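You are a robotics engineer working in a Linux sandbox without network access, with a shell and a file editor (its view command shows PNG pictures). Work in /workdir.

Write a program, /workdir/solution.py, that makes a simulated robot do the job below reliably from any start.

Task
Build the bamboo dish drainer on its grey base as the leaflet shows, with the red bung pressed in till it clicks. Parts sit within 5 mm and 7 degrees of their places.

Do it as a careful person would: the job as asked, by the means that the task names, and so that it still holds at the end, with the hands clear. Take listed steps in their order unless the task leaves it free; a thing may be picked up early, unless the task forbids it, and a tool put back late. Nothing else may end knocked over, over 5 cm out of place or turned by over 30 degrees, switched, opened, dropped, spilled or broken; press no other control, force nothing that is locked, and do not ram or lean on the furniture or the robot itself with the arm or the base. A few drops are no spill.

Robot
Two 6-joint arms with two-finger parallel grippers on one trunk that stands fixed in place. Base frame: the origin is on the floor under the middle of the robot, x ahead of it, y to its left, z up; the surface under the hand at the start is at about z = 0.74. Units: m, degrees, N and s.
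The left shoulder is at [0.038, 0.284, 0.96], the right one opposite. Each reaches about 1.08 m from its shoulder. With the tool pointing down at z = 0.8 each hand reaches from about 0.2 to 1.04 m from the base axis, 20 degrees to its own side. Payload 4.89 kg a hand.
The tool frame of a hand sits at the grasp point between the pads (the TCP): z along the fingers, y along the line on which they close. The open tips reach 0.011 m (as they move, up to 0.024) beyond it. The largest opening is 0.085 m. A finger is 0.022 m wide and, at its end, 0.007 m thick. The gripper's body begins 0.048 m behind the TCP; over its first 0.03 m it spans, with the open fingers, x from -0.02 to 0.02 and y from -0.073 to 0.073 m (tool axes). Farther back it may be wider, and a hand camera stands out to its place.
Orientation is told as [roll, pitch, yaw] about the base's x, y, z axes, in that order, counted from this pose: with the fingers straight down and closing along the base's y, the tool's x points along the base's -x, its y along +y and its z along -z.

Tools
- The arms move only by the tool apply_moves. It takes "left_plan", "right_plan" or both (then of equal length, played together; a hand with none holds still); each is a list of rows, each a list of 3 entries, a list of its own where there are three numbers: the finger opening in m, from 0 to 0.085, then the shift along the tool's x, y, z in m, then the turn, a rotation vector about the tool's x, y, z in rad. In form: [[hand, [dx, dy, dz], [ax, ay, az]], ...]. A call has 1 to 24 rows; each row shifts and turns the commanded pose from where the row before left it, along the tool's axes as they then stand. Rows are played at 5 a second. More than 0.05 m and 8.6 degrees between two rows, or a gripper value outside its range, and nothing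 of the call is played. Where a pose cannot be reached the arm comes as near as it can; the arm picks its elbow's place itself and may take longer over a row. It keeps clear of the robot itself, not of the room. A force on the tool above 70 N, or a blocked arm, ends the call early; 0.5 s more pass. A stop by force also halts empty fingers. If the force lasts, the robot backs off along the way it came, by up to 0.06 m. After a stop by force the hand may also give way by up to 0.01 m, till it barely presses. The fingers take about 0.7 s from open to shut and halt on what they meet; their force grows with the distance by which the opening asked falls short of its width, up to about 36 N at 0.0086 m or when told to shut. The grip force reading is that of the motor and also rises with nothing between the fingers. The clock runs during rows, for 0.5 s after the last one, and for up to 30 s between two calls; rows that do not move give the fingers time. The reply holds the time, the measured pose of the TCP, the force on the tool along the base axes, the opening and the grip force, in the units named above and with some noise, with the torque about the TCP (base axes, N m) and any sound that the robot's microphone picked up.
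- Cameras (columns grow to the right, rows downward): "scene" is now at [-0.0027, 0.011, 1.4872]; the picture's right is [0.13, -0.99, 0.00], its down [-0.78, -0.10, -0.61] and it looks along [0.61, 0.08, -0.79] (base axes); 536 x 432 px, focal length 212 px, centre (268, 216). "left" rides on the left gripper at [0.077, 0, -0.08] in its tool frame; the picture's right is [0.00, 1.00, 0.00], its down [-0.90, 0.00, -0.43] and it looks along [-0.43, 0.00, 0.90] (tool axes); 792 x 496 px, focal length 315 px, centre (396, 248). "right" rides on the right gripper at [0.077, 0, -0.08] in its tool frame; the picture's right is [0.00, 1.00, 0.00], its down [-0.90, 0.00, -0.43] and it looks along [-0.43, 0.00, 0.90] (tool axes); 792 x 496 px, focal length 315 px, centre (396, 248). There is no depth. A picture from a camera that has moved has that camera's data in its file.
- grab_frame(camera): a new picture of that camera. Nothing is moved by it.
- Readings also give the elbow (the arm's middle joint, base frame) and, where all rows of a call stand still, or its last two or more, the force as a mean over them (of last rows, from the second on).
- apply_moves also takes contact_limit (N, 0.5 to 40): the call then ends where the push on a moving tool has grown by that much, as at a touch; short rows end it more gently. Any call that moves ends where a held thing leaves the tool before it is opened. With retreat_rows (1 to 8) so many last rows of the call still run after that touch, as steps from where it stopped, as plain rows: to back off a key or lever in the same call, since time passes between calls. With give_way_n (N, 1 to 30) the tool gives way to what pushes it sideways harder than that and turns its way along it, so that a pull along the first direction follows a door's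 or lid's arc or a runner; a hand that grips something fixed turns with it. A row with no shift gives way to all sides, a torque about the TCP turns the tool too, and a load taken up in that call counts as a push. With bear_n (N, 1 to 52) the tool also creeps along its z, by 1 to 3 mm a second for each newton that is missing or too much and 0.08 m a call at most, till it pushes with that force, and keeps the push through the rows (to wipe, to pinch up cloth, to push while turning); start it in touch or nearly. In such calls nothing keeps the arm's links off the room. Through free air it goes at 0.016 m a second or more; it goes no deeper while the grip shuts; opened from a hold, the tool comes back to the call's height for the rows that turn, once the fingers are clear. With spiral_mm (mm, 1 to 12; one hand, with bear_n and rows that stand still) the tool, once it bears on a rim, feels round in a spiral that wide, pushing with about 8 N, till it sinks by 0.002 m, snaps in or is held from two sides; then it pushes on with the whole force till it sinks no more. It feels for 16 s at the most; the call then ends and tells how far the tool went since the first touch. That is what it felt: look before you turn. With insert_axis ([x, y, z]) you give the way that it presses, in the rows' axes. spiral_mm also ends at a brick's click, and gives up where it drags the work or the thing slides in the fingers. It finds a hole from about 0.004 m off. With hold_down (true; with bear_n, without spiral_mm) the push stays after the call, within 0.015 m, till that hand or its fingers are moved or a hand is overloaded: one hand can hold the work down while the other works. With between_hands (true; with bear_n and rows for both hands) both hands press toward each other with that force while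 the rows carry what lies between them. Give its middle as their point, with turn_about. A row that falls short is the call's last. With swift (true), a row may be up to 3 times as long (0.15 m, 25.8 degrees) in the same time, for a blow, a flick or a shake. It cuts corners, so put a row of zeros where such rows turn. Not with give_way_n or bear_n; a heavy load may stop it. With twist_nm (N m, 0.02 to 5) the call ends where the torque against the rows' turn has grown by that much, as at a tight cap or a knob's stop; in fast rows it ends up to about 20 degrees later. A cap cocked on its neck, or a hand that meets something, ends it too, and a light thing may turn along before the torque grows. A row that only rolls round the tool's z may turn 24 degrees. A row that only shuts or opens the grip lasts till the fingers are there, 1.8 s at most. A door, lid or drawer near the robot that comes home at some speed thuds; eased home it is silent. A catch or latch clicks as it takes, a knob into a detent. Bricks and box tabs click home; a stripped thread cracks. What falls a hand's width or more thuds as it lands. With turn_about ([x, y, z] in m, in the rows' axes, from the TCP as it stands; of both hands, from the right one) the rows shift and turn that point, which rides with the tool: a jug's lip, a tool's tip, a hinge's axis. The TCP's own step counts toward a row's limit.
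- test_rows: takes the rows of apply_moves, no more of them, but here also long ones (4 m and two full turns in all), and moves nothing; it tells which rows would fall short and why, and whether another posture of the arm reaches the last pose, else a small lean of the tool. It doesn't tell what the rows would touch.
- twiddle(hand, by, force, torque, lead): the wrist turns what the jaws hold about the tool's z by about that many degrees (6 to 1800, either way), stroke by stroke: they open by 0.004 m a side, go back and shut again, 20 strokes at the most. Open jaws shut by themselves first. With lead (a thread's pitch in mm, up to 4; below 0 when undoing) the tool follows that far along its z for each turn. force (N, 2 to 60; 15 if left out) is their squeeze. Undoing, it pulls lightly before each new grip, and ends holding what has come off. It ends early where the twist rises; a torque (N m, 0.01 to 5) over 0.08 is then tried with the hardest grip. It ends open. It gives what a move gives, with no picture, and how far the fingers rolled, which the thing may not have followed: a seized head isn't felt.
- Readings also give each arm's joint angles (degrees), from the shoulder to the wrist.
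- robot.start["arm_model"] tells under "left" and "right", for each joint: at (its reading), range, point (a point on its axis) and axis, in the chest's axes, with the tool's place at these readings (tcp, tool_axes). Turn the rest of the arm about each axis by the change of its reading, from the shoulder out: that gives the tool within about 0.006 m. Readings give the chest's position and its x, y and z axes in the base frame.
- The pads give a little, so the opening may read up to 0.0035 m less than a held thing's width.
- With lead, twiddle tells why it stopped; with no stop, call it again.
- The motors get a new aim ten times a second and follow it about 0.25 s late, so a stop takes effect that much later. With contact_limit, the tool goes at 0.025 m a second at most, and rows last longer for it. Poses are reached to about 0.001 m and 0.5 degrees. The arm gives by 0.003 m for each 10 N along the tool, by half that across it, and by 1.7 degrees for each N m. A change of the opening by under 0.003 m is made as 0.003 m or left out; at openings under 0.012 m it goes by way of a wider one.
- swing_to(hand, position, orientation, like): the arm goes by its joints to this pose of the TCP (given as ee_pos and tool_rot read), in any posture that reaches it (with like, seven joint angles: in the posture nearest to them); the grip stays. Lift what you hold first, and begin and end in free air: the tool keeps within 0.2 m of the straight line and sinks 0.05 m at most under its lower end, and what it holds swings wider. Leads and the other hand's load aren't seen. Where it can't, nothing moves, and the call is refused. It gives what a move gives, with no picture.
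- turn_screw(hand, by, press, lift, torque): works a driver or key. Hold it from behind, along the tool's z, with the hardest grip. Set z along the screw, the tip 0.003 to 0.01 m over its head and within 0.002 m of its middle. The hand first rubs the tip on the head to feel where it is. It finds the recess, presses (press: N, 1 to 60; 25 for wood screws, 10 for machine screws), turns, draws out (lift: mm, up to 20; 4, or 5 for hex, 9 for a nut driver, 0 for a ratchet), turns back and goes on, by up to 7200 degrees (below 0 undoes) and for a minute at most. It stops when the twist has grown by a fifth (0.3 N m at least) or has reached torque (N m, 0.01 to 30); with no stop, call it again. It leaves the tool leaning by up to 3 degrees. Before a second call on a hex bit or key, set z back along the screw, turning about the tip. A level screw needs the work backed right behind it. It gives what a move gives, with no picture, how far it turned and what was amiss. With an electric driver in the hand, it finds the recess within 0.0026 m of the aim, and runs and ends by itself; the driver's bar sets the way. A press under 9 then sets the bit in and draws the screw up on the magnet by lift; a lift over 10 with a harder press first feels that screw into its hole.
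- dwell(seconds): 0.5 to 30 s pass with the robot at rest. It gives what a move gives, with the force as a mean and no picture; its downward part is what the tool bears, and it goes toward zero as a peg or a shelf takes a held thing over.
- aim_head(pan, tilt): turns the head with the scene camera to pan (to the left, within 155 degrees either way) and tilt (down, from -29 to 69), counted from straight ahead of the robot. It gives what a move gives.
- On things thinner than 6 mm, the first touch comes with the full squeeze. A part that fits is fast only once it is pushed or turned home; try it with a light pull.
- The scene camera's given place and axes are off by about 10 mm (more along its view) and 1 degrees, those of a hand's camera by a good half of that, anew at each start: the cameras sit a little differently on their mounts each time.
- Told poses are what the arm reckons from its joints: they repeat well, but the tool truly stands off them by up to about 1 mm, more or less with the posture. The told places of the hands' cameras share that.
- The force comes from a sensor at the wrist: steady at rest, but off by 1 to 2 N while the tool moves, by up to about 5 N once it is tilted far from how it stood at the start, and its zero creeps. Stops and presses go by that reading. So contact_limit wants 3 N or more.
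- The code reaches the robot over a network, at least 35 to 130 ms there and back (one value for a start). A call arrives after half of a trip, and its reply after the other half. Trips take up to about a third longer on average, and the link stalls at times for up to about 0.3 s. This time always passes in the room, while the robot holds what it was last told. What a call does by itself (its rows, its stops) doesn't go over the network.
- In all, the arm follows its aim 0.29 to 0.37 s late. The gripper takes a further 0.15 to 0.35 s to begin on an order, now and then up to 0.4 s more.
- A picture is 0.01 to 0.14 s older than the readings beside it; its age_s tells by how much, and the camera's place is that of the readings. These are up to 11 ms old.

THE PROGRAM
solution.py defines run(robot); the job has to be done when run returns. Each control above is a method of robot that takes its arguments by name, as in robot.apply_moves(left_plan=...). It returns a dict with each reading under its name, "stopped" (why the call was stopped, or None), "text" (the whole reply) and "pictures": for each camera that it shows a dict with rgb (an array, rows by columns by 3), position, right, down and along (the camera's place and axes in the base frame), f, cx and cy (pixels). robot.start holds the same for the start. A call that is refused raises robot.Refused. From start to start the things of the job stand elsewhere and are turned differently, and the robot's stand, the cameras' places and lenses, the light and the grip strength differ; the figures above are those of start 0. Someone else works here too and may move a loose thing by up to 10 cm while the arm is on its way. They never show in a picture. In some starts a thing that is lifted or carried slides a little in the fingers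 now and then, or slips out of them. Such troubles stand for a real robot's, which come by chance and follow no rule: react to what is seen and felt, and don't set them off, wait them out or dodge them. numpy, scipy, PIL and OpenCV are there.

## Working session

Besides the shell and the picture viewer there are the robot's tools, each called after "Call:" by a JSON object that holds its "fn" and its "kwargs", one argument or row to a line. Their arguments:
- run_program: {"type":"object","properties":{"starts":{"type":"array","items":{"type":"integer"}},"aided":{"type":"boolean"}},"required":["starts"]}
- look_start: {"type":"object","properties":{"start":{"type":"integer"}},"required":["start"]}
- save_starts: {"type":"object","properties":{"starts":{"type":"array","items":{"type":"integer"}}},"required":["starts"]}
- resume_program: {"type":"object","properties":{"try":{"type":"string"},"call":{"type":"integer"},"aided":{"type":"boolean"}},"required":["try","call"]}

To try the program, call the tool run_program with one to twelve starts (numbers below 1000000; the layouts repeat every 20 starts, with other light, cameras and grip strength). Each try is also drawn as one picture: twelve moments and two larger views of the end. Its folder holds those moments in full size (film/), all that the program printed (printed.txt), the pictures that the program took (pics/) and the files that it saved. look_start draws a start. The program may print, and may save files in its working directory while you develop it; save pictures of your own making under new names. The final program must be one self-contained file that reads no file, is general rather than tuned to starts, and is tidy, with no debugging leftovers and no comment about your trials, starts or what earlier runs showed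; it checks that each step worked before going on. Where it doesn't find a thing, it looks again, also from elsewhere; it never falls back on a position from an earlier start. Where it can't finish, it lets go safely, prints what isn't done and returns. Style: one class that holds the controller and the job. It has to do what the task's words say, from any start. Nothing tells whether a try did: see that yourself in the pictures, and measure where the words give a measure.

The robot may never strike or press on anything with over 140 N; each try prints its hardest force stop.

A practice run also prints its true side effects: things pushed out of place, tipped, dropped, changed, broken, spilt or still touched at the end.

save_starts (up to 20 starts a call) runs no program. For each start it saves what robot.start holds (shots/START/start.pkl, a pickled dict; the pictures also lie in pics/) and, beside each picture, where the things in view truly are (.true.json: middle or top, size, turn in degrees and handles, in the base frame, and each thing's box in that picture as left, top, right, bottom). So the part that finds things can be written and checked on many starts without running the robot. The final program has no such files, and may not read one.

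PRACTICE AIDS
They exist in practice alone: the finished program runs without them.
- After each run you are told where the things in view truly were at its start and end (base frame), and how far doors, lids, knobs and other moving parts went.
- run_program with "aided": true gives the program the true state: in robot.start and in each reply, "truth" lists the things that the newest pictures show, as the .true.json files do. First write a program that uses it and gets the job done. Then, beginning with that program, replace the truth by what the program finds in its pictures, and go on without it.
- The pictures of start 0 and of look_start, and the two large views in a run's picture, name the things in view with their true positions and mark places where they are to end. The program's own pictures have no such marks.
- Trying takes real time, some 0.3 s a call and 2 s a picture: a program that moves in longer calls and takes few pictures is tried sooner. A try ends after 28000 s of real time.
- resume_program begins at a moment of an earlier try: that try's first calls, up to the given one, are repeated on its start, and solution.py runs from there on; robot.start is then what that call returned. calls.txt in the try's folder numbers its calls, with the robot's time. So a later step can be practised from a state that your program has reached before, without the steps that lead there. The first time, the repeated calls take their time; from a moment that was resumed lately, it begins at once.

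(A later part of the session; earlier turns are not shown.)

```bash
cd /workdir && cat src/c_hand.py src/d_sight.py
```

```text
# ---------------------------------------------------------------- hands and arms

class PadShape:
    """The edges of the two finger pads that stand out in the picture of their own camera."""

    def __init__(self, gap):
        tip, found = tip_reach(gap), []
        for sign in (-1, 1):
            inner, grey, outer = (sign * (gap / 2 + d * MM) for d in (0, 1.38, 6.53))
            near, top = 11 * MM, tip - 37.5 * MM
            for start, end, bright, count in (
                    ((-near, inner, top + 2 * MM), (-near, inner, tip - 5 * MM), -sign * EY, 24),
                    ((-7 * MM, inner, tip), (7 * MM, inner, tip), EZ, 16),
                    ((near, grey, top + 2 * MM), (near, grey, tip - 6 * MM), sign * EY, 24),
                    ((near, outer, top + 4 * MM), (near, outer, tip - 12 * MM), -sign * EY, 18),
                    ((near, grey + sign * MM, top), (near, outer - sign * MM, top), EZ, 8)):
                line = np.linspace(start, end, count)
                ones = np.ones((count, 1))
                found.append((line, ones * unit(line[1] - line[0]), ones * bright, np.ones(count, int)))
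        self.lines = tuple(np.concatenate(column) for column in zip(*found))

    def outline(self, eye, up):
        return self.lines


def tip_reach(gap):
    """How far the finger tips reach beyond the TCP at this opening."""
    return np.sqrt(0.0575 ** 2 - (gap / 2 - 0.0057) ** 2) - 0.033


def hand_boxes(gap):
    """The gripper with its camera as (pose, half size) boxes in the tool frame."""
    tip, half = tip_reach(gap) / MM, gap / 2 / MM
    swing = np.arcsin((half - 5.7) / 57.5) - np.arcsin(37 / 57.5)
    elbow = np.array([30.6, -83.7]) + turn(-swing * EZ)[:2, :2] @ (32.5, -6.0)
    boxes = []

    def add(x, y, z):
        solid = box(x, y, z)
        boxes.append((make_pose(pos=solid.centre), solid.half))

    def link(start, end, width, thickness, sign):
        start, end = (np.array([0, sign * p[0], p[1]]) * MM for p in (start, end))
        size = np.array([width, thickness, np.linalg.norm(end - start) / MM + thickness]) * MM / 2
        way = end - start
        boxes.append((make_pose(turn(np.arctan2(-way[1], way[2]) * EX), (start + end) / 2), size))

    for sign in (-1, 1):
        add((-11, 11), sign * np.array([half, half + 7.5]), (tip - 37.5, tip))
        add((-8, 8), sign * np.array([half + 7.5, half + 13.2]), (tip - 42, tip - 6.5))
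        knuckle, heel = (half + 7.5, tip - 44), (half + 25.5, tip - 51)
        link(knuckle, (13.2, -80), 39, 12, sign)
        link(knuckle, heel, 27, 11, sign)
        link(heel, elbow, 28, 12, sign)
        link(elbow, (30.6, -83.7), 14, 14, sign)
    add((-16, 16), (-27, 27), (-75, -48))
    add((-20, 20), (-42, 42), (-100, -70))
    for a, b in ((38, 16), (29, 29), (16, 38)):
        add((-a, a), (-b, b), (-200, -97))
    add((-57, -30), (-18, 18), (-132, -83))
    add((36, 68), (-8, 8), (-130, -102))
    add((61, 99), (-18, 18), (-121, -82))
    return boxes


class Hull:
    """Boxes in the tool frame, for telling how much room there is around them."""

    def __init__(self, boxes):
        self.poses, self.halves = np.array([b[0] for b in boxes]), np.array([b[1] for b in boxes])
        self.corners = np.vstack([carry_points(pose, CORNERS * half) for pose, half in boxes])
        self.low, self.high = self.corners.min(0) - AMPLE_ROOM, self.corners.max(0) + AMPLE_ROOM

    def room(self, tool, points):
        local = carry_points(invert(tool), points)
        local = local[((local > self.low) & (local < self.high)).all(1)]
        beyond = abs((local - self.poses[:, None, :3, 3]) @ self.poses[:, :3, :3]) - self.halves[:, None]
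        return np.sqrt(np.square(np.maximum(beyond, 0)).sum(2).min(initial=AMPLE_ROOM ** 2))


@functools.lru_cache(maxsize=None)
def hand_hull(gap):
    return Hull(hand_boxes(gap))


def arm_posture(hand, tools):
    """For tool poses: the arm's span, bearing and wrist roll, whether it is possible, and balls that cover it."""
    side = 1 if hand == "left" else -1
    shoulder = np.array([0.06, 0.42 * side, 0.96])
    x, z = tools[..., :3, 0], tools[..., :3, 2]
    wrist = tools[..., :3, 3] - 0.2422 * z
    dx, dy, _ = np.moveaxis(wrist - shoulder, -1, 0)
    bearing = np.arctan2(dy, dx) + side * np.arcsin(np.minimum(0.134 / np.hypot(dx, dy), 1))
    across = np.stack([-np.sin(bearing), np.cos(bearing), 0 * bearing], -1)
    outward = unit(np.cross(z, across))
    bend = wrist - 0.1 * outward
    hinge = bend + 0.127 * side * across
    span = np.linalg.norm(hinge - shoulder, axis=-1)
    roll = np.arctan2(dot(np.cross(outward, x), z), -dot(outward, x))
    fold = np.arccos(np.clip((span ** 2 + 0.392 ** 2 - 0.425 ** 2) / (2 * 0.392 * span), -1, 1))[..., None]
    back = unit(shoulder - hinge)
    forearm = np.cos(fold) * back + np.sin(fold) * np.cross(across, back)
    balls = np.stack([wrist, bend, *(hinge + length * forearm for length in (0, 0.08, 0.16, 0.392))], -2)
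    possible = (span > 0.2) & (span < 0.805) & (abs(roll) < 168 * DEG) & (abs(dot(z, across)) < 0.93)
    return SimpleNamespace(span=span, bearing=bearing, roll=roll, possible=possible, balls=balls)


def sweep(hand, start, end):
    """Poses from start to end that lean and roll evenly, the way round that the wrist can go."""
    leans, yaws = [], []
    for tool in (start, end):
        lean = turn_between(-EZ, tool[:3, 2])
        posture = arm_posture(hand, tool)
        near = posture.bearing + posture.roll
        leans.append(turn_vector(lean))
        yaws.append(near + wrap(heading(lean.T @ tool[:3, :3] @ TOOL_DOWN) - near))
    way = end[:3, 3] - start[:3, 3]
    count = max(np.linalg.norm(way) / 0.04, (np.linalg.norm(leans[1] - leans[0]) + abs(yaws[1] - yaws[0])) / 0.13)
    shares = np.linspace(0, 1, int(count) + 2)[:, None]
    rots = turn(leans[0] + shares * (leans[1] - leans[0])) @ turn((yaws[0] + shares * (yaws[1] - yaws[0])) * EZ)
    return make_pose(rots @ TOOL_DOWN, start[:3, 3] + shares * way)


def way_out(tool):
    """The most upward direction in which the fingers slide along what is between them."""
    return unit(EZ - tool[:3, 1] * tool[2, 1])


@functools.lru_cache(maxsize=None)
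def grips(shape):
    """The ways to grip a shape: the tool's pose in its frame, the width, and how awkward it is.

    A firm grip is one to set the part in with.
    """
    pad_spots = [(0, 11, 0), (0, 6, 0.7), (0, 3.5, 2)]
    pad_spots += [(s * aside, *rest) for aside, *rest in ((5, 6, 1), (3.5, 4, 1.8), (7.6, 3.4, 2.5)) for s in (-1, 1)]
    found = []
    for roll, yaw, point, width, cost in shape.holds:
        pitches = range(-165, 181, 15) if shape.is_round or yaw else (0, -20, 20, -35, 35)
        for pitch, (aside, bite, poor) in itertools.product(pitches, pad_spots):
            rot = turn(yaw * DEG * EZ) @ turn(roll * DEG * EX) @ TOOL_DOWN @ turn(pitch * DEG * EY)
            pos = np.multiply(point, MM) + rot @ (aside * MM, 0, bite * MM - tip_reach(width * MM))
            firm = cost < 3 and poor < 2.5 and abs(pitch) <= (30 if shape is BUNG else 60)
            found.append(SimpleNamespace(tool=make_pose(rot, pos), width=width * MM, firm=firm,
                                         cost=cost + poor + min(max(pitch, 0) / 15, 2)))
    hulls = [hand_hull(round(grip.width + 0.002, 4)) for grip in found]
    return [grip for grip, hull in zip(found, hulls) if hull.room(grip.tool, shape.skin(0.002)) > 0.6 * MM]


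def firm_grips(shape):
    return [grip for grip in grips(shape) if grip.firm]


# ---------------------------------------------------------------- pictures

def camera_pose(picture):
    axes = np.transpose([picture[key] for key in ("right", "down", "along")])
    return make_pose(Rotation.from_matrix(axes).as_matrix(), picture["position"])


def disc(size):
    return cv2.getStructuringElement(cv2.MORPH_ELLIPSE, (size, size))


def hidden(eye, points, boxes, margin=1.2 * MM):
    """Which points lie behind one of the (pose, half size) boxes."""
    if not boxes or not len(points):
        return np.zeros(len(points), bool)
    poses, half = np.array([b[0] for b in boxes]), np.array([b[1] for b in boxes]) + margin
    start = np.einsum("mji,mj->mi", poses[:, :3, :3], eye - poses[:, :3, 3])
    outside = (abs(start) > half).any(1)
    rays = (points - eye) @ poses[outside, :3, :3] + 1e-12
    near, far = ((s * half - start)[outside, None] / rays for s in (-1, 1))
    enter, leave = np.minimum(near, far).max(2), np.maximum(near, far).min(2)
    return ((enter < leave) & (enter < 1) & (enter > 0)).any(0)


class View:
    """A picture, with the pose and the opening of the hand that took it."""

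    def __init__(self, picture, mount, hand=None, tool=np.eye(4), gap=FULL_OPEN):
        self.rgb = cv2.GaussianBlur(picture["rgb"].astype(np.float32), (0, 0), 0.6)
        self.focal, self.centre = picture["f"], np.array([picture["cx"], picture["cy"]]) - 0.5
        self.mount, self.hand, self.tool, self.gap = mount, hand, tool, gap
        self.hand_boxes = [(tool @ pose, half) for pose, half in hand_boxes(gap)] if hand else []

    @property
    def camera(self):
        return self.tool @ self.mount

    def project(self, points):
        local = carry_points(invert(self.camera), points)
        return local[..., :2] / np.maximum(local[..., 2:], 1e-3) * self.focal + self.centre

    def within(self, pixels, margin=0):
        size = np.array(self.rgb.shape[1::-1]) - 1
        return ((pixels >= margin) & (pixels <= size - margin)).all(-1)

    def sample(self, image, poses, points):
        """For each pose, the values of a picture-sized image where the points show; zero outside it."""
        relative = (invert(self.camera) @ poses).astype(np.float32)
        x, y, z = (relative[:, k, :3] @ np.float32(points).T + relative[:, k, 3:] for k in range(3))
        scale = np.float32(self.focal) / np.maximum(z, 1e-3)
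        column, row = np.float32(self.centre)
        return cv2.remap(image, x * scale + column, y * scale + row, cv2.INTER_LINEAR)

    def over_area(self, bench):
        """Which pixels look onto the working stretch of the bench."""
        camera = invert(bench) @ self.camera
        pixels = np.dstack(np.meshgrid(*map(np.arange, self.rgb.shape[1::-1])))
        rays = (pixels - self.centre) / self.focal @ camera[:3, :2].T + camera[:3, 2]
        spots = camera[:2, 3] + rays[..., :2] * camera[2, 3] / np.maximum(-rays[..., 2:], 1e-6)
        low, high = np.transpose([AREA_X, AREA_Y])
        return ((spots > low) & (spots < high)).all(2)

    def colours(self, middle, bench):
        """For each colour an image of votes from -1 to 1, judged against the white bench around middle."""
        grid = np.mgrid[-0.2:0.2:30j, -0.25:0.25:40j, 0:0:1j].reshape(3, -1).T + (*middle[:2], BENCH_HEIGHT)
        top = self.sample(self.rgb, np.eye(4)[None], grid)[0][self.within(self.project(grid))]
        white = np.median(top[top.min(1) >= np.percentile(top.min(1), 65)], 0) if len(top) else 200
        logs = np.log(self.rgb / white + 0.04)
        red, blue, level = logs[..., 0] - logs[..., 1], logs[..., 2] - logs[..., 1], logs.mean(2)
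        green, warm = (red < -0.13) & (blue < -0.04), (red - blue > 0.35) & (red > 0.04)
        dotted = cv2.morphologyEx(level, cv2.MORPH_BLACKHAT, disc(7)) > 0.08
        steel = (~green & ~warm & (dotted | (level < -0.6) | (level > 0.2))).astype(np.uint8)
        inside = self.over_area(bench)
        steel = cv2.morphologyEx(cv2.morphologyEx(steel, cv2.MORPH_CLOSE, disc(13)), cv2.MORPH_OPEN, disc(7)) * inside
        for contour in cv2.findContours(steel, cv2.RETR_EXTERNAL, cv2.CHAIN_APPROX_SIMPLE)[0]:
            if max(cv2.boundingRect(contour)[2:]) < 160:
                cv2.fillConvexPoly(steel, cv2.convexHull(contour), 1)
        grey = ~green & (cv2.blur(blue - red, (3, 3)) - 0.15 * level > 0.065)
        votes = {"green": 2.0 * green + warm - 1, "grey": 2.0 * grey + (warm & ~grey) - 1, "steel": 2.0 * steel - 1,
                 "red": 2.0 * (red > 0.65) - 1, "wood": 2.0 * (warm & (red <= 0.65)) - 1}
        return {colour: image * inside if colour in ("wood", "steel") else image for colour, image in votes.items()}

    def masked(self, votes, boxes):
        """The votes with none where the hand or one of the boxes shows."""
        image = votes.astype(np.float32)
        for pose, half in self.hand_boxes + boxes:
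            corners = carry_points(pose, CORNERS * (half + MM))
            if carry_points(invert(self.camera), corners)[:, 2].min() > 0.01:
                cv2.fillConvexPoly(image, cv2.convexHull(self.project(corners).round().astype(np.int32)), 0)
        return image

    def slopes(self):
        """How brightness and warmth change along the rows and down the columns."""
        rgb = cv2.GaussianBlur(self.rgb, (0, 0), 1.0)
        level, warmth = rgb.mean(2), rgb[..., 0] - rgb[..., 1:].mean(2)
        scale = cv2.blur(level, (9, 9)) + 40
        return np.dstack([np.gradient(image, axis=axis) / scale for image in (level, warmth) for axis in (1, 0)])

    def find_edges(self, pixels, normals, cue, reach):
        """Looks along each normal for an edge: how far off it lies, and how strong it is."""
        offsets = np.arange(-2 * round(2 * reach + 2), 2 * round(2 * reach + 2) + 1) / 2
        along = normals[:, None, ::-1] * (1, -1)
        grid = (pixels[:, None] + normals[:, None] * offsets[:, None]).astype(np.float32)
        profile = sum(cv2.remap(self.rgb, grid + np.float32(s * along), None, cv2.INTER_LINEAR,
                                borderMode=cv2.BORDER_REPLICATE) for s in (-1, 0, 1)) / 3
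        level = profile.mean(2)
        warmth = profile[..., 0] - profile[..., 1:].mean(2)
        scale = level.mean(1, keepdims=True) + 40
        change = np.linalg.norm(profile[:, 2:] - profile[:, :-2], axis=2) / np.sqrt(3) / scale
        brighter, warmer = ((v[:, 2:] - v[:, :-2]) / scale for v in (level, warmth))
        strength = edge_strength(cue[:, None], change, brighter, warmer)
        peak = (strength[:, 1:-1] >= strength[:, :-2]) & (strength[:, 1:-1] > strength[:, 2:])
        merit = np.sqrt(np.maximum(strength[:, 1:-1], 0)) * peak * np.exp(-0.5 * (offsets[2:-2] / reach) ** 2)
        rows, best = np.arange(len(pixels)), merit.argmax(1)
        before, top, after = (strength[rows, best + k] for k in range(3))
        offset = offsets[best + 2] + np.clip(0.25 * (before - after) / (before - 2 * top + after - 1e-9), -0.3, 0.3)
        return offset, np.where(merit[rows, best] > 0, top, 0)


def edge_strength(cue, change, brighter, warmer):
    return np.where(cue == 2, 0.5 * change + warmer, np.where(cue == 1, brighter, change))


class Sighting:
    """The edges of one shape in one view; the shape's pose is given in the frame of carrier."""

    def __init__(self, shape, pose, view, boxes=(), carrier=np.eye(4)):
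        self.view, self.carrier = view, carrier
        place = carrier @ pose
        points, along, side, cue = shape.outline(carry_points(invert(place), view.camera[:3, 3]), place[2, :3])
        world = carry_points(place, points)
        pixels = view.project(world)
        way = view.project(carry_points(place, points + 0.1 * MM * along)) - pixels
        normals = unit(way)[:, ::-1] * (1, -1)
        toward = view.project(carry_points(place, points + 0.1 * MM * side)) - pixels
        normals *= np.where(dot(normals, toward) < 0, -1, 1)[:, None]
        keep = view.within(pixels, 6) & ~hidden(view.camera[:3, 3], world, boxes)
        self.points, self.normals, self.cue = points[keep], normals[keep], cue[keep]

    def match(self, poses):
        """For each of many poses, the sum of how well the picture shows an edge at some of the points."""
        some = slice(None, None, len(self.points) // 200 + 1)
        if not len(self.points):
            return np.zeros(len(poses))
        slopes = self.view.sample(self.view.slopes, self.carrier @ poses, self.points[some])
        x, y = np.float32(self.normals[some]).T
        brighter, warmer = (slopes[..., k] * x + slopes[..., k + 1] * y for k in (0, 2))
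        strength = edge_strength(self.cue[some], np.sqrt(brighter ** 2 + 0.25 * warmer ** 2), brighter, warmer)
        return np.tanh(strength / 0.05).sum(1) * some.step

    def measure(self, pose, reach):
        """Per edge point: its miss in pixels, a weight, and the miss's slopes by shape and camera twist."""
        if not len(self.points):
            return np.zeros(0), np.zeros(0), np.zeros((0, 6)), np.zeros((0, 6))
        relative = invert(self.view.camera) @ self.carrier @ pose
        local = carry_points(relative, self.points)
        flat = local[:, :2] / local[:, 2:]
        miss, strength = self.view.find_edges(flat * self.view.focal + self.view.centre, self.normals, self.cue, reach)
        slope = np.c_[self.normals, -dot(self.normals, flat)] * self.view.focal / local[:, 2:]
        own = slope @ relative[:3, :3]
        weight = np.clip((strength - 0.008) / 0.04, 0, 1)
        return miss, weight, np.c_[own, np.cross(self.points, own)], -np.c_[slope, np.cross(local, slope)]


def robust(miss, weight, reach):
    """Weights of edge points; neighbours share their errors, so each counts for little."""
    return 0.5 * weight / (1 + (miss / (0.4 * reach)) ** 2)


def fit_pose(shape, pose, looks, spread, expected=None):
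    """Moves a shape onto its edges in the looks, each (view, boxes that may hide it, carrier).

    spread tells how far it may be from the expected pose, along and about the carrier's axes.
    Returns the pose, the number of edge points, the share of them that were met, a proof from both,
    and the support: that share among the points that pin the pose down in its least confirmed direction.
    """
    expected = pose if expected is None else expected
    stiffness = np.diag(1 / np.square(spread))
    for step, reach in enumerate((4, 3, 2, 1.5, 1.5)):
        if step in (0, 2):
            sightings = [Sighting(shape, pose, *look) for look in looks]
        miss, weight, slopes, _ = (np.concatenate(c) for c in zip(*(s.measure(pose, reach) for s in sightings)))
        axes = np.kron(np.eye(2), pose[:3, :3])
        weighted = slopes.T * robust(miss, weight, reach)
        twist = np.linalg.solve(weighted @ slopes + axes.T @ stiffness @ axes,
                                weighted @ miss - axes.T @ stiffness @ pose_offset(pose, expected))
        pose = pose @ twist_pose(twist)
    met = (abs(miss - slopes @ twist) < 1.0) * np.minimum(2 * weight, 1)
    support = eigvalsh(*(slopes.T * w @ slopes + 4 * axes.T @ stiffness @ axes for w in (met, 1))).min()
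    return SimpleNamespace(pose=pose, count=len(met), share=met.sum() / max(len(met), 1), proof=(met - 0.6).sum(),
                           support=support)


def convincing(shape, fit):
    """Whether a fit shows that the shape is there. Wood stands out best, so most is asked of it."""
    return fit.share > 0.58 and fit.support > 0.22 if shape.colour == "wood" else fit.share > 0.45


def climb(score, pose, spread, count):
    """Tries random poses ever closer around the best so far; returns that pose and its score."""
    for shrink in (1, 0.5, 0.25, 0.1):
        twists = RANDOM.normal(size=(count if shrink == 1 else count // 4, 6)) * spread * shrink
        twists[0] = 0
        poses = nudged(pose, twists)
        scores = score(poses)
        pose = poses[scores.argmax()]
    return pose, scores.max()


def seek_pose(shape, pose, looks, spread, count=2000):
    """Like fit_pose, for a shape that may be many pixels off."""
    sightings = [Sighting(shape, pose, *look) for look in looks]
    start = climb(lambda poses: sum(s.match(poses) for s in sightings), pose, spread, count)[0]
    return max((fit_pose(shape, p, looks, spread, pose) for p in (pose, start)), key=lambda fit: fit.share)


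def guess_poses(shape, ballots, region, count):
    """The likeliest resting poses of a shape over the points region, from (view, votes) pairs."""

    def likeness(poses, points):
        votes = np.array([view.sample(image, poses, points) for view, image in ballots])
        seen = abs(votes).sum(0)
        return (np.maximum(1.5 * votes.sum(0) - 0.5 * seen, -seen) / np.maximum(seen, min(2, len(ballots)))).mean(1)

    guesses = []
    for rest in shape.rests:
        inner, outer = shape.probes(rest)

        def score(poses):
            return likeness(poses, inner) - 0.5 * likeness(poses, outer)

        centres = region + shape.on_ground(rest)[:3, 3]
        core = inner @ rest.T
        core[:, :2] *= 0.8 * min(core[:, :2].std(0)) / max(core[:, :2].std(0))
        merit = likeness(make_pose(pos=centres), core[:20])
        centres = centres[np.argsort(-merit)[:min(700, (merit > 0.2).sum())]]
        yaws = [0.0] if shape.is_round and abs(rest[2, 2]) > 0.99 else np.arange(0, np.pi, 10 * DEG)
        if not len(centres):
            continue
        poses = make_pose(turn(np.outer(yaws, EZ))[:, None] @ rest, centres).reshape(-1, 4, 4)
        scores = score(poses)
        for _ in range(count):
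            if scores.max() < 0.3:
                break
            best = poses[scores.argmax()]
            guesses.append(climb(score, best, freedom(shape) * (4, 4, 2, 10, 10, 70) * MM, 600))
            alike = abs(poses[:, :3, :3] - best[:3, :3]).max((1, 2)) < 0.4
            apart = abs((poses[:, :3, 3] - best[:3, 3]) @ best[:3, :3]) / (0.4 * (shape.high - shape.low) + 0.004)
            scores[alike & (apart.max(1) < 1)] = -np.inf
    return sorted(guesses, key=lambda guess: -guess[1])


def calibrate(views, tray):
    """Tunes the views' camera mounts in place, on the finger pads and the tray; returns the tray's pose."""
    mounts = {view.hand: view.mount for view in views}
    columns = {hand: slice(6 + 6 * k, 12 + 6 * k) for k, hand in enumerate(mounts)}
    spread = np.r_[0.02, 0.02, 0.003, 0.001, 0.001, 0.1, np.tile([0.005] * 3 + [0.01] * 3, len(mounts))]
    moved = np.zeros(len(spread))
    for reach in (6, 5, 4, 3, 2, 1.5, 1.5, 1.2):
        normal, pull = np.diag(spread ** -2), -moved * spread ** -2
        for view in views:
            for shape, pose, look in ((TRAY, tray, (view, view.hand_boxes)),
                                      (PadShape(view.gap), np.eye(4), (view, (), view.tool))):
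                miss, weight, by_shape, by_camera = Sighting(shape, pose, *look).measure(pose, reach)
                slopes = np.zeros((len(miss), len(spread)))
                slopes[:, :6], slopes[:, columns[view.hand]] = by_shape * (shape is TRAY), by_camera
                weighted = slopes.T * robust(miss, weight, reach)
                normal, pull = normal + weighted @ slopes, pull + weighted @ miss
        step = np.linalg.solve(normal, pull)
        moved, tray = moved + step, tray @ twist_pose(step[:6])
        for hand, mount in mounts.items():
            mount[:] = mount @ twist_pose(step[columns[hand]])
    return tray
```

```bash
cd /workdir && cat src/e_job.py
```

```text
# ---------------------------------------------------------------- the job

PARKED = {"left": (0.36, 0.33, 1.10), "right": (0.36, -0.40, 1.10)}
LOOKOUTS = ((-0.04, 0.38), (-0.04, -0.37), (-0.03, 0), (0.04, -0.3), (-0.12, -0.45), (-0.1, 0.45))
SETTLED = np.array([1.5 * MM, 1.5 * MM, 0.4 * MM, 0.3 * DEG, 0.3 * DEG, 1 * DEG])
NUDGED = np.array([5 * MM, 5 * MM, 1.5 * MM, 1 * DEG, 1 * DEG, 3 * DEG])
GRIPPED = np.array([1 * MM, 0.3 * MM, 1 * MM, 0.3 * DEG, 1 * DEG, 0.3 * DEG])
SLID = np.array([4 * MM, 0.3 * MM, 7 * MM, 0.3 * DEG, 5 * DEG, 0.3 * DEG])
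MARGINS = (7 * MM, 4 * MM, 2.5 * MM)
SLACKS = ((0, 0), (0, 4), (-12, 0), (12, 0), (-12, 4), (12, 4), (-24, 1.5), (24, 1.5))
REACHED = np.repeat([3.5 * MM, 1.5 * DEG], 3)
TRUST = np.repeat([0.3, 0.12], 3)
HOME = 2.2 * MM
MOST_TRIES = 10
HOVERS = (0.022, 0.045, 0.014, 0.03, 0.022, 0.045, 0.014, 0.03)
OFFSETS = np.mgrid[-3:3:25j, -3:3:25j, 0:1].reshape(3, -1).T * MM
CATCH = np.exp(-np.square(OFFSETS - OFFSETS[:, None]).sum(2) / (0.9 * MM) ** 2)


DBG = []


class Mishap(Exception):
    """A step did not work; the text tells what was noticed."""


class Thing:
    def __init__(self, shape, pose):
        self.shape, self.pose = shape, pose

    @property
    def centre(self):
        return self.pose[:3, 3]

    def points(self, spacing=0.005):
        return carry_points(self.pose, self.shape.skin(spacing))


class DrainerBuilder:
    """Moves one hand at a time, and keeps track of where everything on the bench is."""

    def __init__(self, robot):
        self.robot, self.readings = robot, robot.start
        self.aims = {hand: self.tool(hand) for hand in HANDS}
        self.openings = dict.fromkeys(HANDS, FULL_OPEN)
        self.told = {hand: invert(self.tool(hand)) @ camera_pose(robot.start["pictures"][hand]) for hand in HANDS}
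        self.mounts = {hand: mount.copy() for hand, mount in self.told.items()}
        self.hand, self.parked = "left", set()
        self.tray, self.bench, self.things, self.held = None, None, [], None
        self.leads, self.whim = [], 0

    # ------------------------------------------------------------ moving

    def tool(self, hand=None):
        """The measured pose of a hand."""
        hand = hand or self.hand
        rot = Rotation.from_euler("xyz", self.readings[hand + "_tool_rot"], degrees=True).as_matrix()
        return make_pose(rot @ TOOL_DOWN, self.readings[hand + "_ee_pos"])

    @property
    def aim(self):
        return self.aims[self.hand]

    @property
    def gap(self):
        return self.readings[self.hand + "_finger_gap"]

    @property
    def force(self):
        return np.array(self.readings[self.hand + "_force"])

    @property
    def clicked(self):
        return "snap" in str(self.readings.get("heard"))

    def move(self, poses, rest=0, step=0.045, **options):
        """Takes the tool through the poses in straight lines; returns why it didn't get there, if so.

        Rows count from the commanded pose, which is reckoned along and drawn gently to the readings.
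        """
        path = [self.aim]
        for pose in poses:
            start, offset = path[-1], pose_offset(pose, path[-1])
            count = int(max(np.linalg.norm(offset[:3]) / step, np.linalg.norm(offset[3:]) / 0.14)) + 1
            path += [nudged(start, offset * share) for share in np.arange(1, count + 1) / count]
        path += [path[-1]] * rest
        steps = [invert(before) @ after for before, after in zip(path, path[1:])]
        rows = [[float(self.openings[self.hand]), s[:3, 3].tolist(), turn_vector(s[:3, :3]).tolist()] for s in steps]
        self.parked.discard(self.hand)
        for first in range(0, len(rows), 24):
            self.readings = self.robot.apply_moves(**{self.hand + "_plan": rows[first:first + 24]}, **options)
            if self.readings["stopped"]:
                break
        stopped, tool, aim = self.readings["stopped"], self.tool(), path[-1]
        if stopped:
            way = unit(aim[:3, 3] - path[-2][:3, 3])
            aim = shifted(aim, way * (way @ (tool - aim)[:3, 3]))
        error = pose_offset(tool, aim)
        reached = (abs(error) < REACHED).all()
        pressing = "contact_limit" in options and not stopped
        self.aims[self.hand] = nudged(aim, TRUST * error) if reached else aim if pressing else tool
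        DBG.append(("err", error)) if not reached and not pressing else 0
        if self.held and self.gap < self.held.grip.width - 0.005:
            name, self.held = self.held.shape.name, None
            self.leads.append(tool[:3, 3])
            raise Mishap(f"the {name} has left the fingers")
        return stopped or (None if reached else "the arm has fallen short of its aim")

    def glide(self, poses, **options):
        """A move that nothing should stop."""
        stopped = self.move(poses, **options)
        if stopped:
            self.leads.append(self.tool()[:3, 3])
            raise Mishap(stopped)

    def set_opening(self, opening):
        self.openings[self.hand] = min(opening, FULL_OPEN)
        self.move([], rest=1)

    def obstacles(self, but=None):
        """Points on all that a hand must keep off."""
        points = np.vstack([carry_points(self.bench, FENCE)] + [t.points() for t in self.things if t is not but])
        return points[points[:, 2] > self.tray.centre[2] + 2 * MM]

    def level(self, points):
        """The height of the bench, or of what lies flat on it, under each point."""
        heights = np.full(len(points), self.bench[2, 3])
        for thing in self.things:
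            if thing.shape in FLAT:
                over = (abs(carry_points(invert(thing.pose), points)) < thing.shape.high)[:, :2].all(1)
                heights += over * FLAT[thing.shape]
        return heights

    def arm_room(self, balls, points=None):
        """How far the arm is from the wall, the bench and the points."""
        room = np.minimum(ARM_LIMIT + self.bench[1, 3] - balls[..., 1], balls[..., 2] - self.bench[2, 3] - 0.06).min(-1)
        if points is None:
            return room
        high = points[points[:, 2] > balls[:, 2].min() - 0.08]
        return np.min(np.linalg.norm(high - balls[:, None], axis=2) - 0.06, initial=room)

    def hand_room(self, tool, hull, points):
        """How far the hand is from the points and from what is under it."""
        corners = carry_points(tool, hull.corners)
        return min(hull.room(tool, points), (corners[:, 2] - self.level(corners)).min())

    def room(self, tool, hull, points):
        return min(self.hand_room(tool, hull, points), self.arm_room(arm_posture(self.hand, tool).balls, points))

    def hull(self, opening):
        """The hand on its way to an opening, with what it holds."""
        boxes = hand_boxes(self.gap) + hand_boxes(max(opening, self.gap))
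        return Hull(boxes + self.load(np.eye(4)))

    def load(self, tool):
        """Boxes around the held thing."""
        return self.held.shape.boxes(tool @ self.held.pose) if self.held else []

    def route(self, target):
        """The lowest way across from above the hand to above the target that leaves room, or the roomiest."""
        hull, points = self.hull(self.openings[self.hand]), self.obstacles()
        across, options = sweep(self.hand, self.aim, target), []
        for tool in across[1:-1]:
            tool[1, 3] += 1.3 * min(self.arm_room(arm_posture(self.hand, tool).balls) - 0.01, 0)
        for height in np.arange(across[:, 2, 3].min(), self.bench[2, 3] + 0.42, 0.015):
            across[:, 2, 3] = np.maximum(across[:, 2, 3], height)
            postures = arm_posture(self.hand, across)
            room = min(self.hand_room(tool, hull, points) for tool in across)
            if room > 2 * MM and (postures.span < 0.812).all():
                arm = min(self.arm_room(balls, points) for balls in postures.balls)
                options.append((room + min(arm - 0.006, 0) / 2 - height / 50, across.copy()))
                if room > 0.9 * AMPLE_ROOM and arm > 0.006:
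                    break
        if not options:
            raise Mishap("there is no free way for the hand")
        return max(options, key=lambda option: option[0])[1]

    def travel(self, target, descend=True):
        """Up, across and down to the target, ending at rest."""
        across = self.route(target)
        up = [across[0]] * 2 if across[0][2, 3] > self.aim[2, 3] + MM else []
        down = [across[-1], target] if descend and across[-1][2, 3] > target[2, 3] + MM else []
        self.glide([*up, *across[1:], *down], rest=2)

    def park(self):
        if self.hand not in self.parked:
            self.travel(make_pose(TOOL_DOWN, PARKED[self.hand]))
            self.parked.add(self.hand)

    def use(self, hand):
        """Makes this the working hand, with the other one out of its way."""
        self.hand = HANDS[1 - HANDS.index(hand)]
        self.park()
        self.hand = hand

    def hands_for(self, point):
        """Both hands, the one on that side of the tray first."""
        return HANDS if point[1] > self.tray.centre[1] + 0.1 else HANDS[::-1]

    # ------------------------------------------------------------ looking

    def look(self):
        """A picture by the working hand, which is at rest in free air."""
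        picture = self.robot.grab_frame(camera=self.hand)["pictures"][self.hand]
        tool = camera_pose(picture) @ invert(self.told[self.hand])
        return View(picture, self.mounts[self.hand], self.hand, tool, self.gap)

    def look_around(self, middle, distance, openings=(FULL_OPEN,) * 3):
        """Pictures of a point from up to three sides."""
        mount, points, views = self.mounts[self.hand], self.obstacles(), []
        sight = mount[:3, :3] @ unit(np.array([0, -0.19, 1]))
        bearing = arm_posture(self.hand, make_pose(TOOL_DOWN, middle)).bearing
        bearing += min(self.whim, 2) * RANDOM.uniform(-15, 15) * DEG
        for side, opening in zip((-1, 0, 1), (0, 0, 0) if self.held else openings):
            for swing, slant in ((70, 20), (55, 30), (40, 40), (70, 5), (35, 20), (35, 0)):
                rot = turn((bearing + side * swing * DEG) * EZ) @ TOOL_DOWN
                rot = rot @ turn((np.arctan2(-sight[0], sight[2]) - slant * DEG) * EY)
                tool = make_pose(rot, middle - rot @ (distance * sight + mount[:3, 3]))
                if arm_posture(self.hand, tool).possible and self.room(tool, self.hull(opening), points) > 0.018:
                    self.openings[self.hand] = opening
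                    self.travel(tool)
                    views.append(self.look())
                    break
        return views

    def looks(self, views, but=None):
        """The views, each with the boxes that may hide a thing in it."""
        others = [b for t in self.things if t is not but for b in t.shape.boxes(t.pose)]
        return [(view, view.hand_boxes + others + self.load(view.tool)) for view in views]

    def patch(self, middle, radius):
        """A grid of points around middle, on the bench or on what lies flat on it."""
        grid = np.mgrid[AREA_X[0]:AREA_X[1] + 0.03:0.005, AREA_Y[0]:AREA_Y[1]:0.005, 0:1].reshape(3, -1).T
        grid = carry_points(self.bench, grid)
        grid = grid[np.linalg.norm((grid - middle)[:, :2], axis=1) < radius]
        grid[:, 2] = self.level(grid)
        return grid

    def find_tray(self):
        """Finds the tray roughly with the head's camera, turning the head if need be."""
        region = np.mgrid[0.3:0.95:0.01, -0.4:0.5:0.01, 0:1].reshape(3, -1).T + BENCH_HEIGHT * EZ
        ahead = make_pose(pos=(0.6, 0, BENCH_HEIGHT))
        if self.tray:
            self.park()
        for pan in (None, 0, 15, -15):
            if pan is not None:
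                self.readings = self.robot.aim_head(pan=pan, tilt=50)
            picture = self.robot.grab_frame(camera="scene")["pictures"]["scene"]
            view = View(picture, camera_pose(picture))
            votes = view.masked(view.colours(ahead[:3, 3], ahead)["grey"], [])
            for pose, score in guess_poses(TRAY, [(view, votes)], region, 2):
                if score > 0.8:
                    self.bench = make_pose(turn(wrap(2 * heading(pose)) / 2 * EZ), (*pose[:2, 3], BENCH_HEIGHT))
                    self.tray = Thing(TRAY, self.bench)
                    self.things = [self.tray]
                    return
        raise Mishap("the base is nowhere to be seen")

    def calibrate_cameras(self):
        """Finds how each camera sits on its hand, and with that the tray's true place."""
        views = []
        for hand in HANDS[::-1]:
            self.use(hand)
            mount = self.mounts[hand] = self.told[hand].copy()
            own = self.look_around(self.tray.centre, 0.29, (FULL_OPEN, 0.05, 0.025))
            if len(own) < 2:
                raise Mishap("the hand can't look at the base from two sides")
            pads = seek_pose(PadShape(own[0].gap), np.eye(4), [(own[0], (), own[0].tool)],
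                             np.repeat([8 * MM, 0.3 * DEG], 3), 20000)
            mount[:] = invert(pads.pose) @ mount
            spread = np.array([0.012, 0.012, MM, 0.001, 0.001, 0.03])
            fits = [seek_pose(TRAY, self.tray.pose @ twin, self.looks(own[1:2], self.tray), spread, 6000)
                    for twin in TRAY.twins]
            self.tray.pose = calibrate(own, max(fits, key=lambda fit: fit.share).pose)
            views += own
        self.bench = self.tray.pose = calibrate(views, self.tray.pose)
        if min(fit_pose(TRAY, self.tray.pose, [look], SETTLED).share for look in self.looks(views, self.tray)) < 0.5:
            raise Mishap("the pictures of the base don't agree")

    def at_rest(self, thing):
        """Its pose, put right in height and tilt if it plainly stands on its seat or on level ground."""
        pose, shape = thing.pose, thing.shape
        up = np.sign(pose[2, 2]) * pose[:3, 2]
        if shape in FLAT or angle_between(up, EZ) > 3 * DEG:
            return pose
        if self.on_tray(thing):
            height = self.tray.centre[2] + next(place for place in PLACES if place.shape is shape).pose[2, 3]
        else:
            height = self.level(thing.centre[None])[0] - shape.low[2]
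        if abs(height - pose[2, 3]) > 3.5 * MM:
            return pose
        return make_pose(turn_between(up, EZ) @ pose[:3, :3], (*pose[:2, 3], height))

    def review(self, views, things):
        """Measures the things anew, and forgets those that are no longer there."""
        for thing in things:
            shape, looks = thing.shape, self.looks(views, thing)
            fit = fit_pose(shape, thing.pose, looks, SETTLED * freedom(shape), self.at_rest(thing))
            if fit.count < 40:
                continue
            if shape not in FLAT and (fit.share < 0.65 or fit.support < 0.3):
                wider = seek_pose(shape, thing.pose, looks, NUDGED * freedom(shape))
                fit = wider if wider.share > fit.share + 0.12 else fit
            DBG.append(("review", shape.name, fit.share, fit.support, fit.count, pose_offset(fit.pose, thing.pose)))
            if convincing(shape, fit):
                self.relocate(thing, fit.pose)
            elif thing is not self.tray:
                self.things.remove(thing)
                self.leads.append(thing.centre)
            elif fit.count >= 150 and fit.share < 0.3:
                self.leads.append(thing.centre)

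    def things_near(self, point, radius):
        return [t for t in self.things if np.linalg.norm((t.points() - point)[:, :2], axis=1).min() < radius]

    def relocate(self, thing, pose):
        """Gives a thing a new pose; what is on the tray goes with the tray."""
        change = pose @ invert(thing.pose)
        for rider in list(filter(self.on_tray, self.things)) if thing is self.tray else [thing]:
            rider.pose = change @ rider.pose

    def on_tray(self, thing):
        return (abs(carry_points(invert(self.tray.pose), thing.centre)) < TRAY.high)[:2].all()

    def missing(self, shape):
        return STOCK[shape] - sum(thing.shape is shape for thing in self.things + [self.held] if thing)

    def survey(self, middle, distance=0.45):
        """Looks the bench over around middle, and adds what it finds there to the known things."""
        middle = np.r_[middle[:2], self.tray.centre[2]]
        self.use(self.hand if self.held else self.hands_for(middle)[0])
        views = self.look_around(middle, distance)
        colours = [view.colours(middle, self.bench) for view in views]
        self.follow_tray(views, colours)
        self.review(views, self.things_near(middle, 0.45 * distance))
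        for shapes in ((RACK, MAT), (RAIL, FOOT), (POST, PEG), (CUP, BUNG)):
            misses = 0
            while views and misses < 2:
                misses += not self.discover(shapes, views, colours, middle, 0.65 * distance)

    def follow_tray(self, views, colours):
        """Finds the tray anew if the views don't show it where it was."""
        fit = fit_pose(TRAY, self.tray.pose, self.looks(views, self.tray), SETTLED * freedom(TRAY))
        if fit.count < 300 or fit.share > 0.5:
            return
        ballots = [(view, view.masked(votes["grey"], [])) for view, votes in zip(views, colours)]
        region = self.patch(self.tray.centre, 0.15) * (1, 1, 0) + self.bench[2, 3] * EZ
        for pose, _ in guess_poses(TRAY, ballots, region, 2):
            found = seek_pose(TRAY, TRAY.aligned(pose, self.tray.pose), [(view, view.hand_boxes) for view in views],
                              NUDGED * freedom(TRAY), 6000)
            DBG.append(("follow", fit.share, found.share, found.count, pose_offset(found.pose, self.tray.pose)))
            if found.share > max(0.4, fit.share + 0.1):
                return self.relocate(self.tray, found.pose)

    def discover(self, shapes, views, colours, middle, radius):
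        """Adds the things of these shapes that the views show and that aren't known yet; tells whether any."""
        known = [b for t in self.things if t.shape not in FLAT for b in t.shape.boxes(t.pose)]
        looks, fits, count, wanted = self.looks(views), [], len(self.things), sum(map(self.missing, shapes))
        region = self.patch(middle, radius)
        for shape in filter(self.missing, shapes):
            ballots = [(view, view.masked(votes[shape.colour], known + self.load(view.tool)))
                       for view, votes in zip(views, colours)]
            fits += [(shape, fit_pose(shape, self.tray.pose @ place.pose, looks, SETTLED))
                     for place in self.open_places() if place.shape is shape]
            for pose, score in guess_poses(MAT if shape is RACK else shape, ballots, region, wanted + 3):
                for half_turn in range(1 if shape is PEG or shape.is_round and abs(pose[2, 2]) > 0.95 else 2):
                    start = make_pose(turn(half_turn * np.pi * EZ) @ pose[:3, :3], pose[:3, 3])
                    fits.append((shape, seek_pose(shape, start, looks, NUDGED * freedom(shape), 1000)))
        for shape, fit in sorted(fits, key=lambda f: -f[1].proof):
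            if self.missing(shape) and fit.share > 0.45 and not self.overlaps(Thing(shape, fit.pose)):
                looks, spread = self.looks(views), NUDGED * freedom(shape) * (1, 1, 2, 2, 2, 1)
                rolls = make_pose(turn(np.outer(range(4 if shape in (FOOT, RAIL) else 1), EX) * 90 * DEG))
                rivals = [seek_pose(shape, start, looks, spread, 6000) for start in fit.pose @ rolls]
                fit = max(fit, *rivals, key=lambda f: f.proof)
                if fit.proof > 35 and not self.overlaps(Thing(shape, fit.pose)):
                    self.things.append(Thing(shape, self.at_rest(Thing(shape, fit.pose))))
                    DBG.append((shape.name, fit.share, fit.count, fit.pose, views[0].hand))
        return len(self.things) > count

    def overlaps(self, thing):
        """Whether a thing would be in the bench or in another thing."""
        points = thing.points()
        return points[:, 2].min() < self.bench[2, 3] - 3.5 * MM or any(
            other.shape.contains(carry_points(invert(other.pose), points), 1.5 * MM).mean() > 0.25
            for other in self.things if (other.shape in FLAT) == (thing.shape in FLAT))

    def find_everything(self):
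        """Surveys where something was amiss, and then the whole bench, till nothing is missing."""
        leads = self.leads[-3:]
        for k, lead in enumerate(leads):
            if all(np.linalg.norm((lead - later)[:2]) > 0.15 for later in leads[k + 1:]):
                self.survey(lead, 0.36)
        for x, y in LOOKOUTS:
            if any(self.missing(shape) for shape in STOCK):
                self.survey(carry_points(self.bench, (x, y, 0)))
        self.leads = []
```

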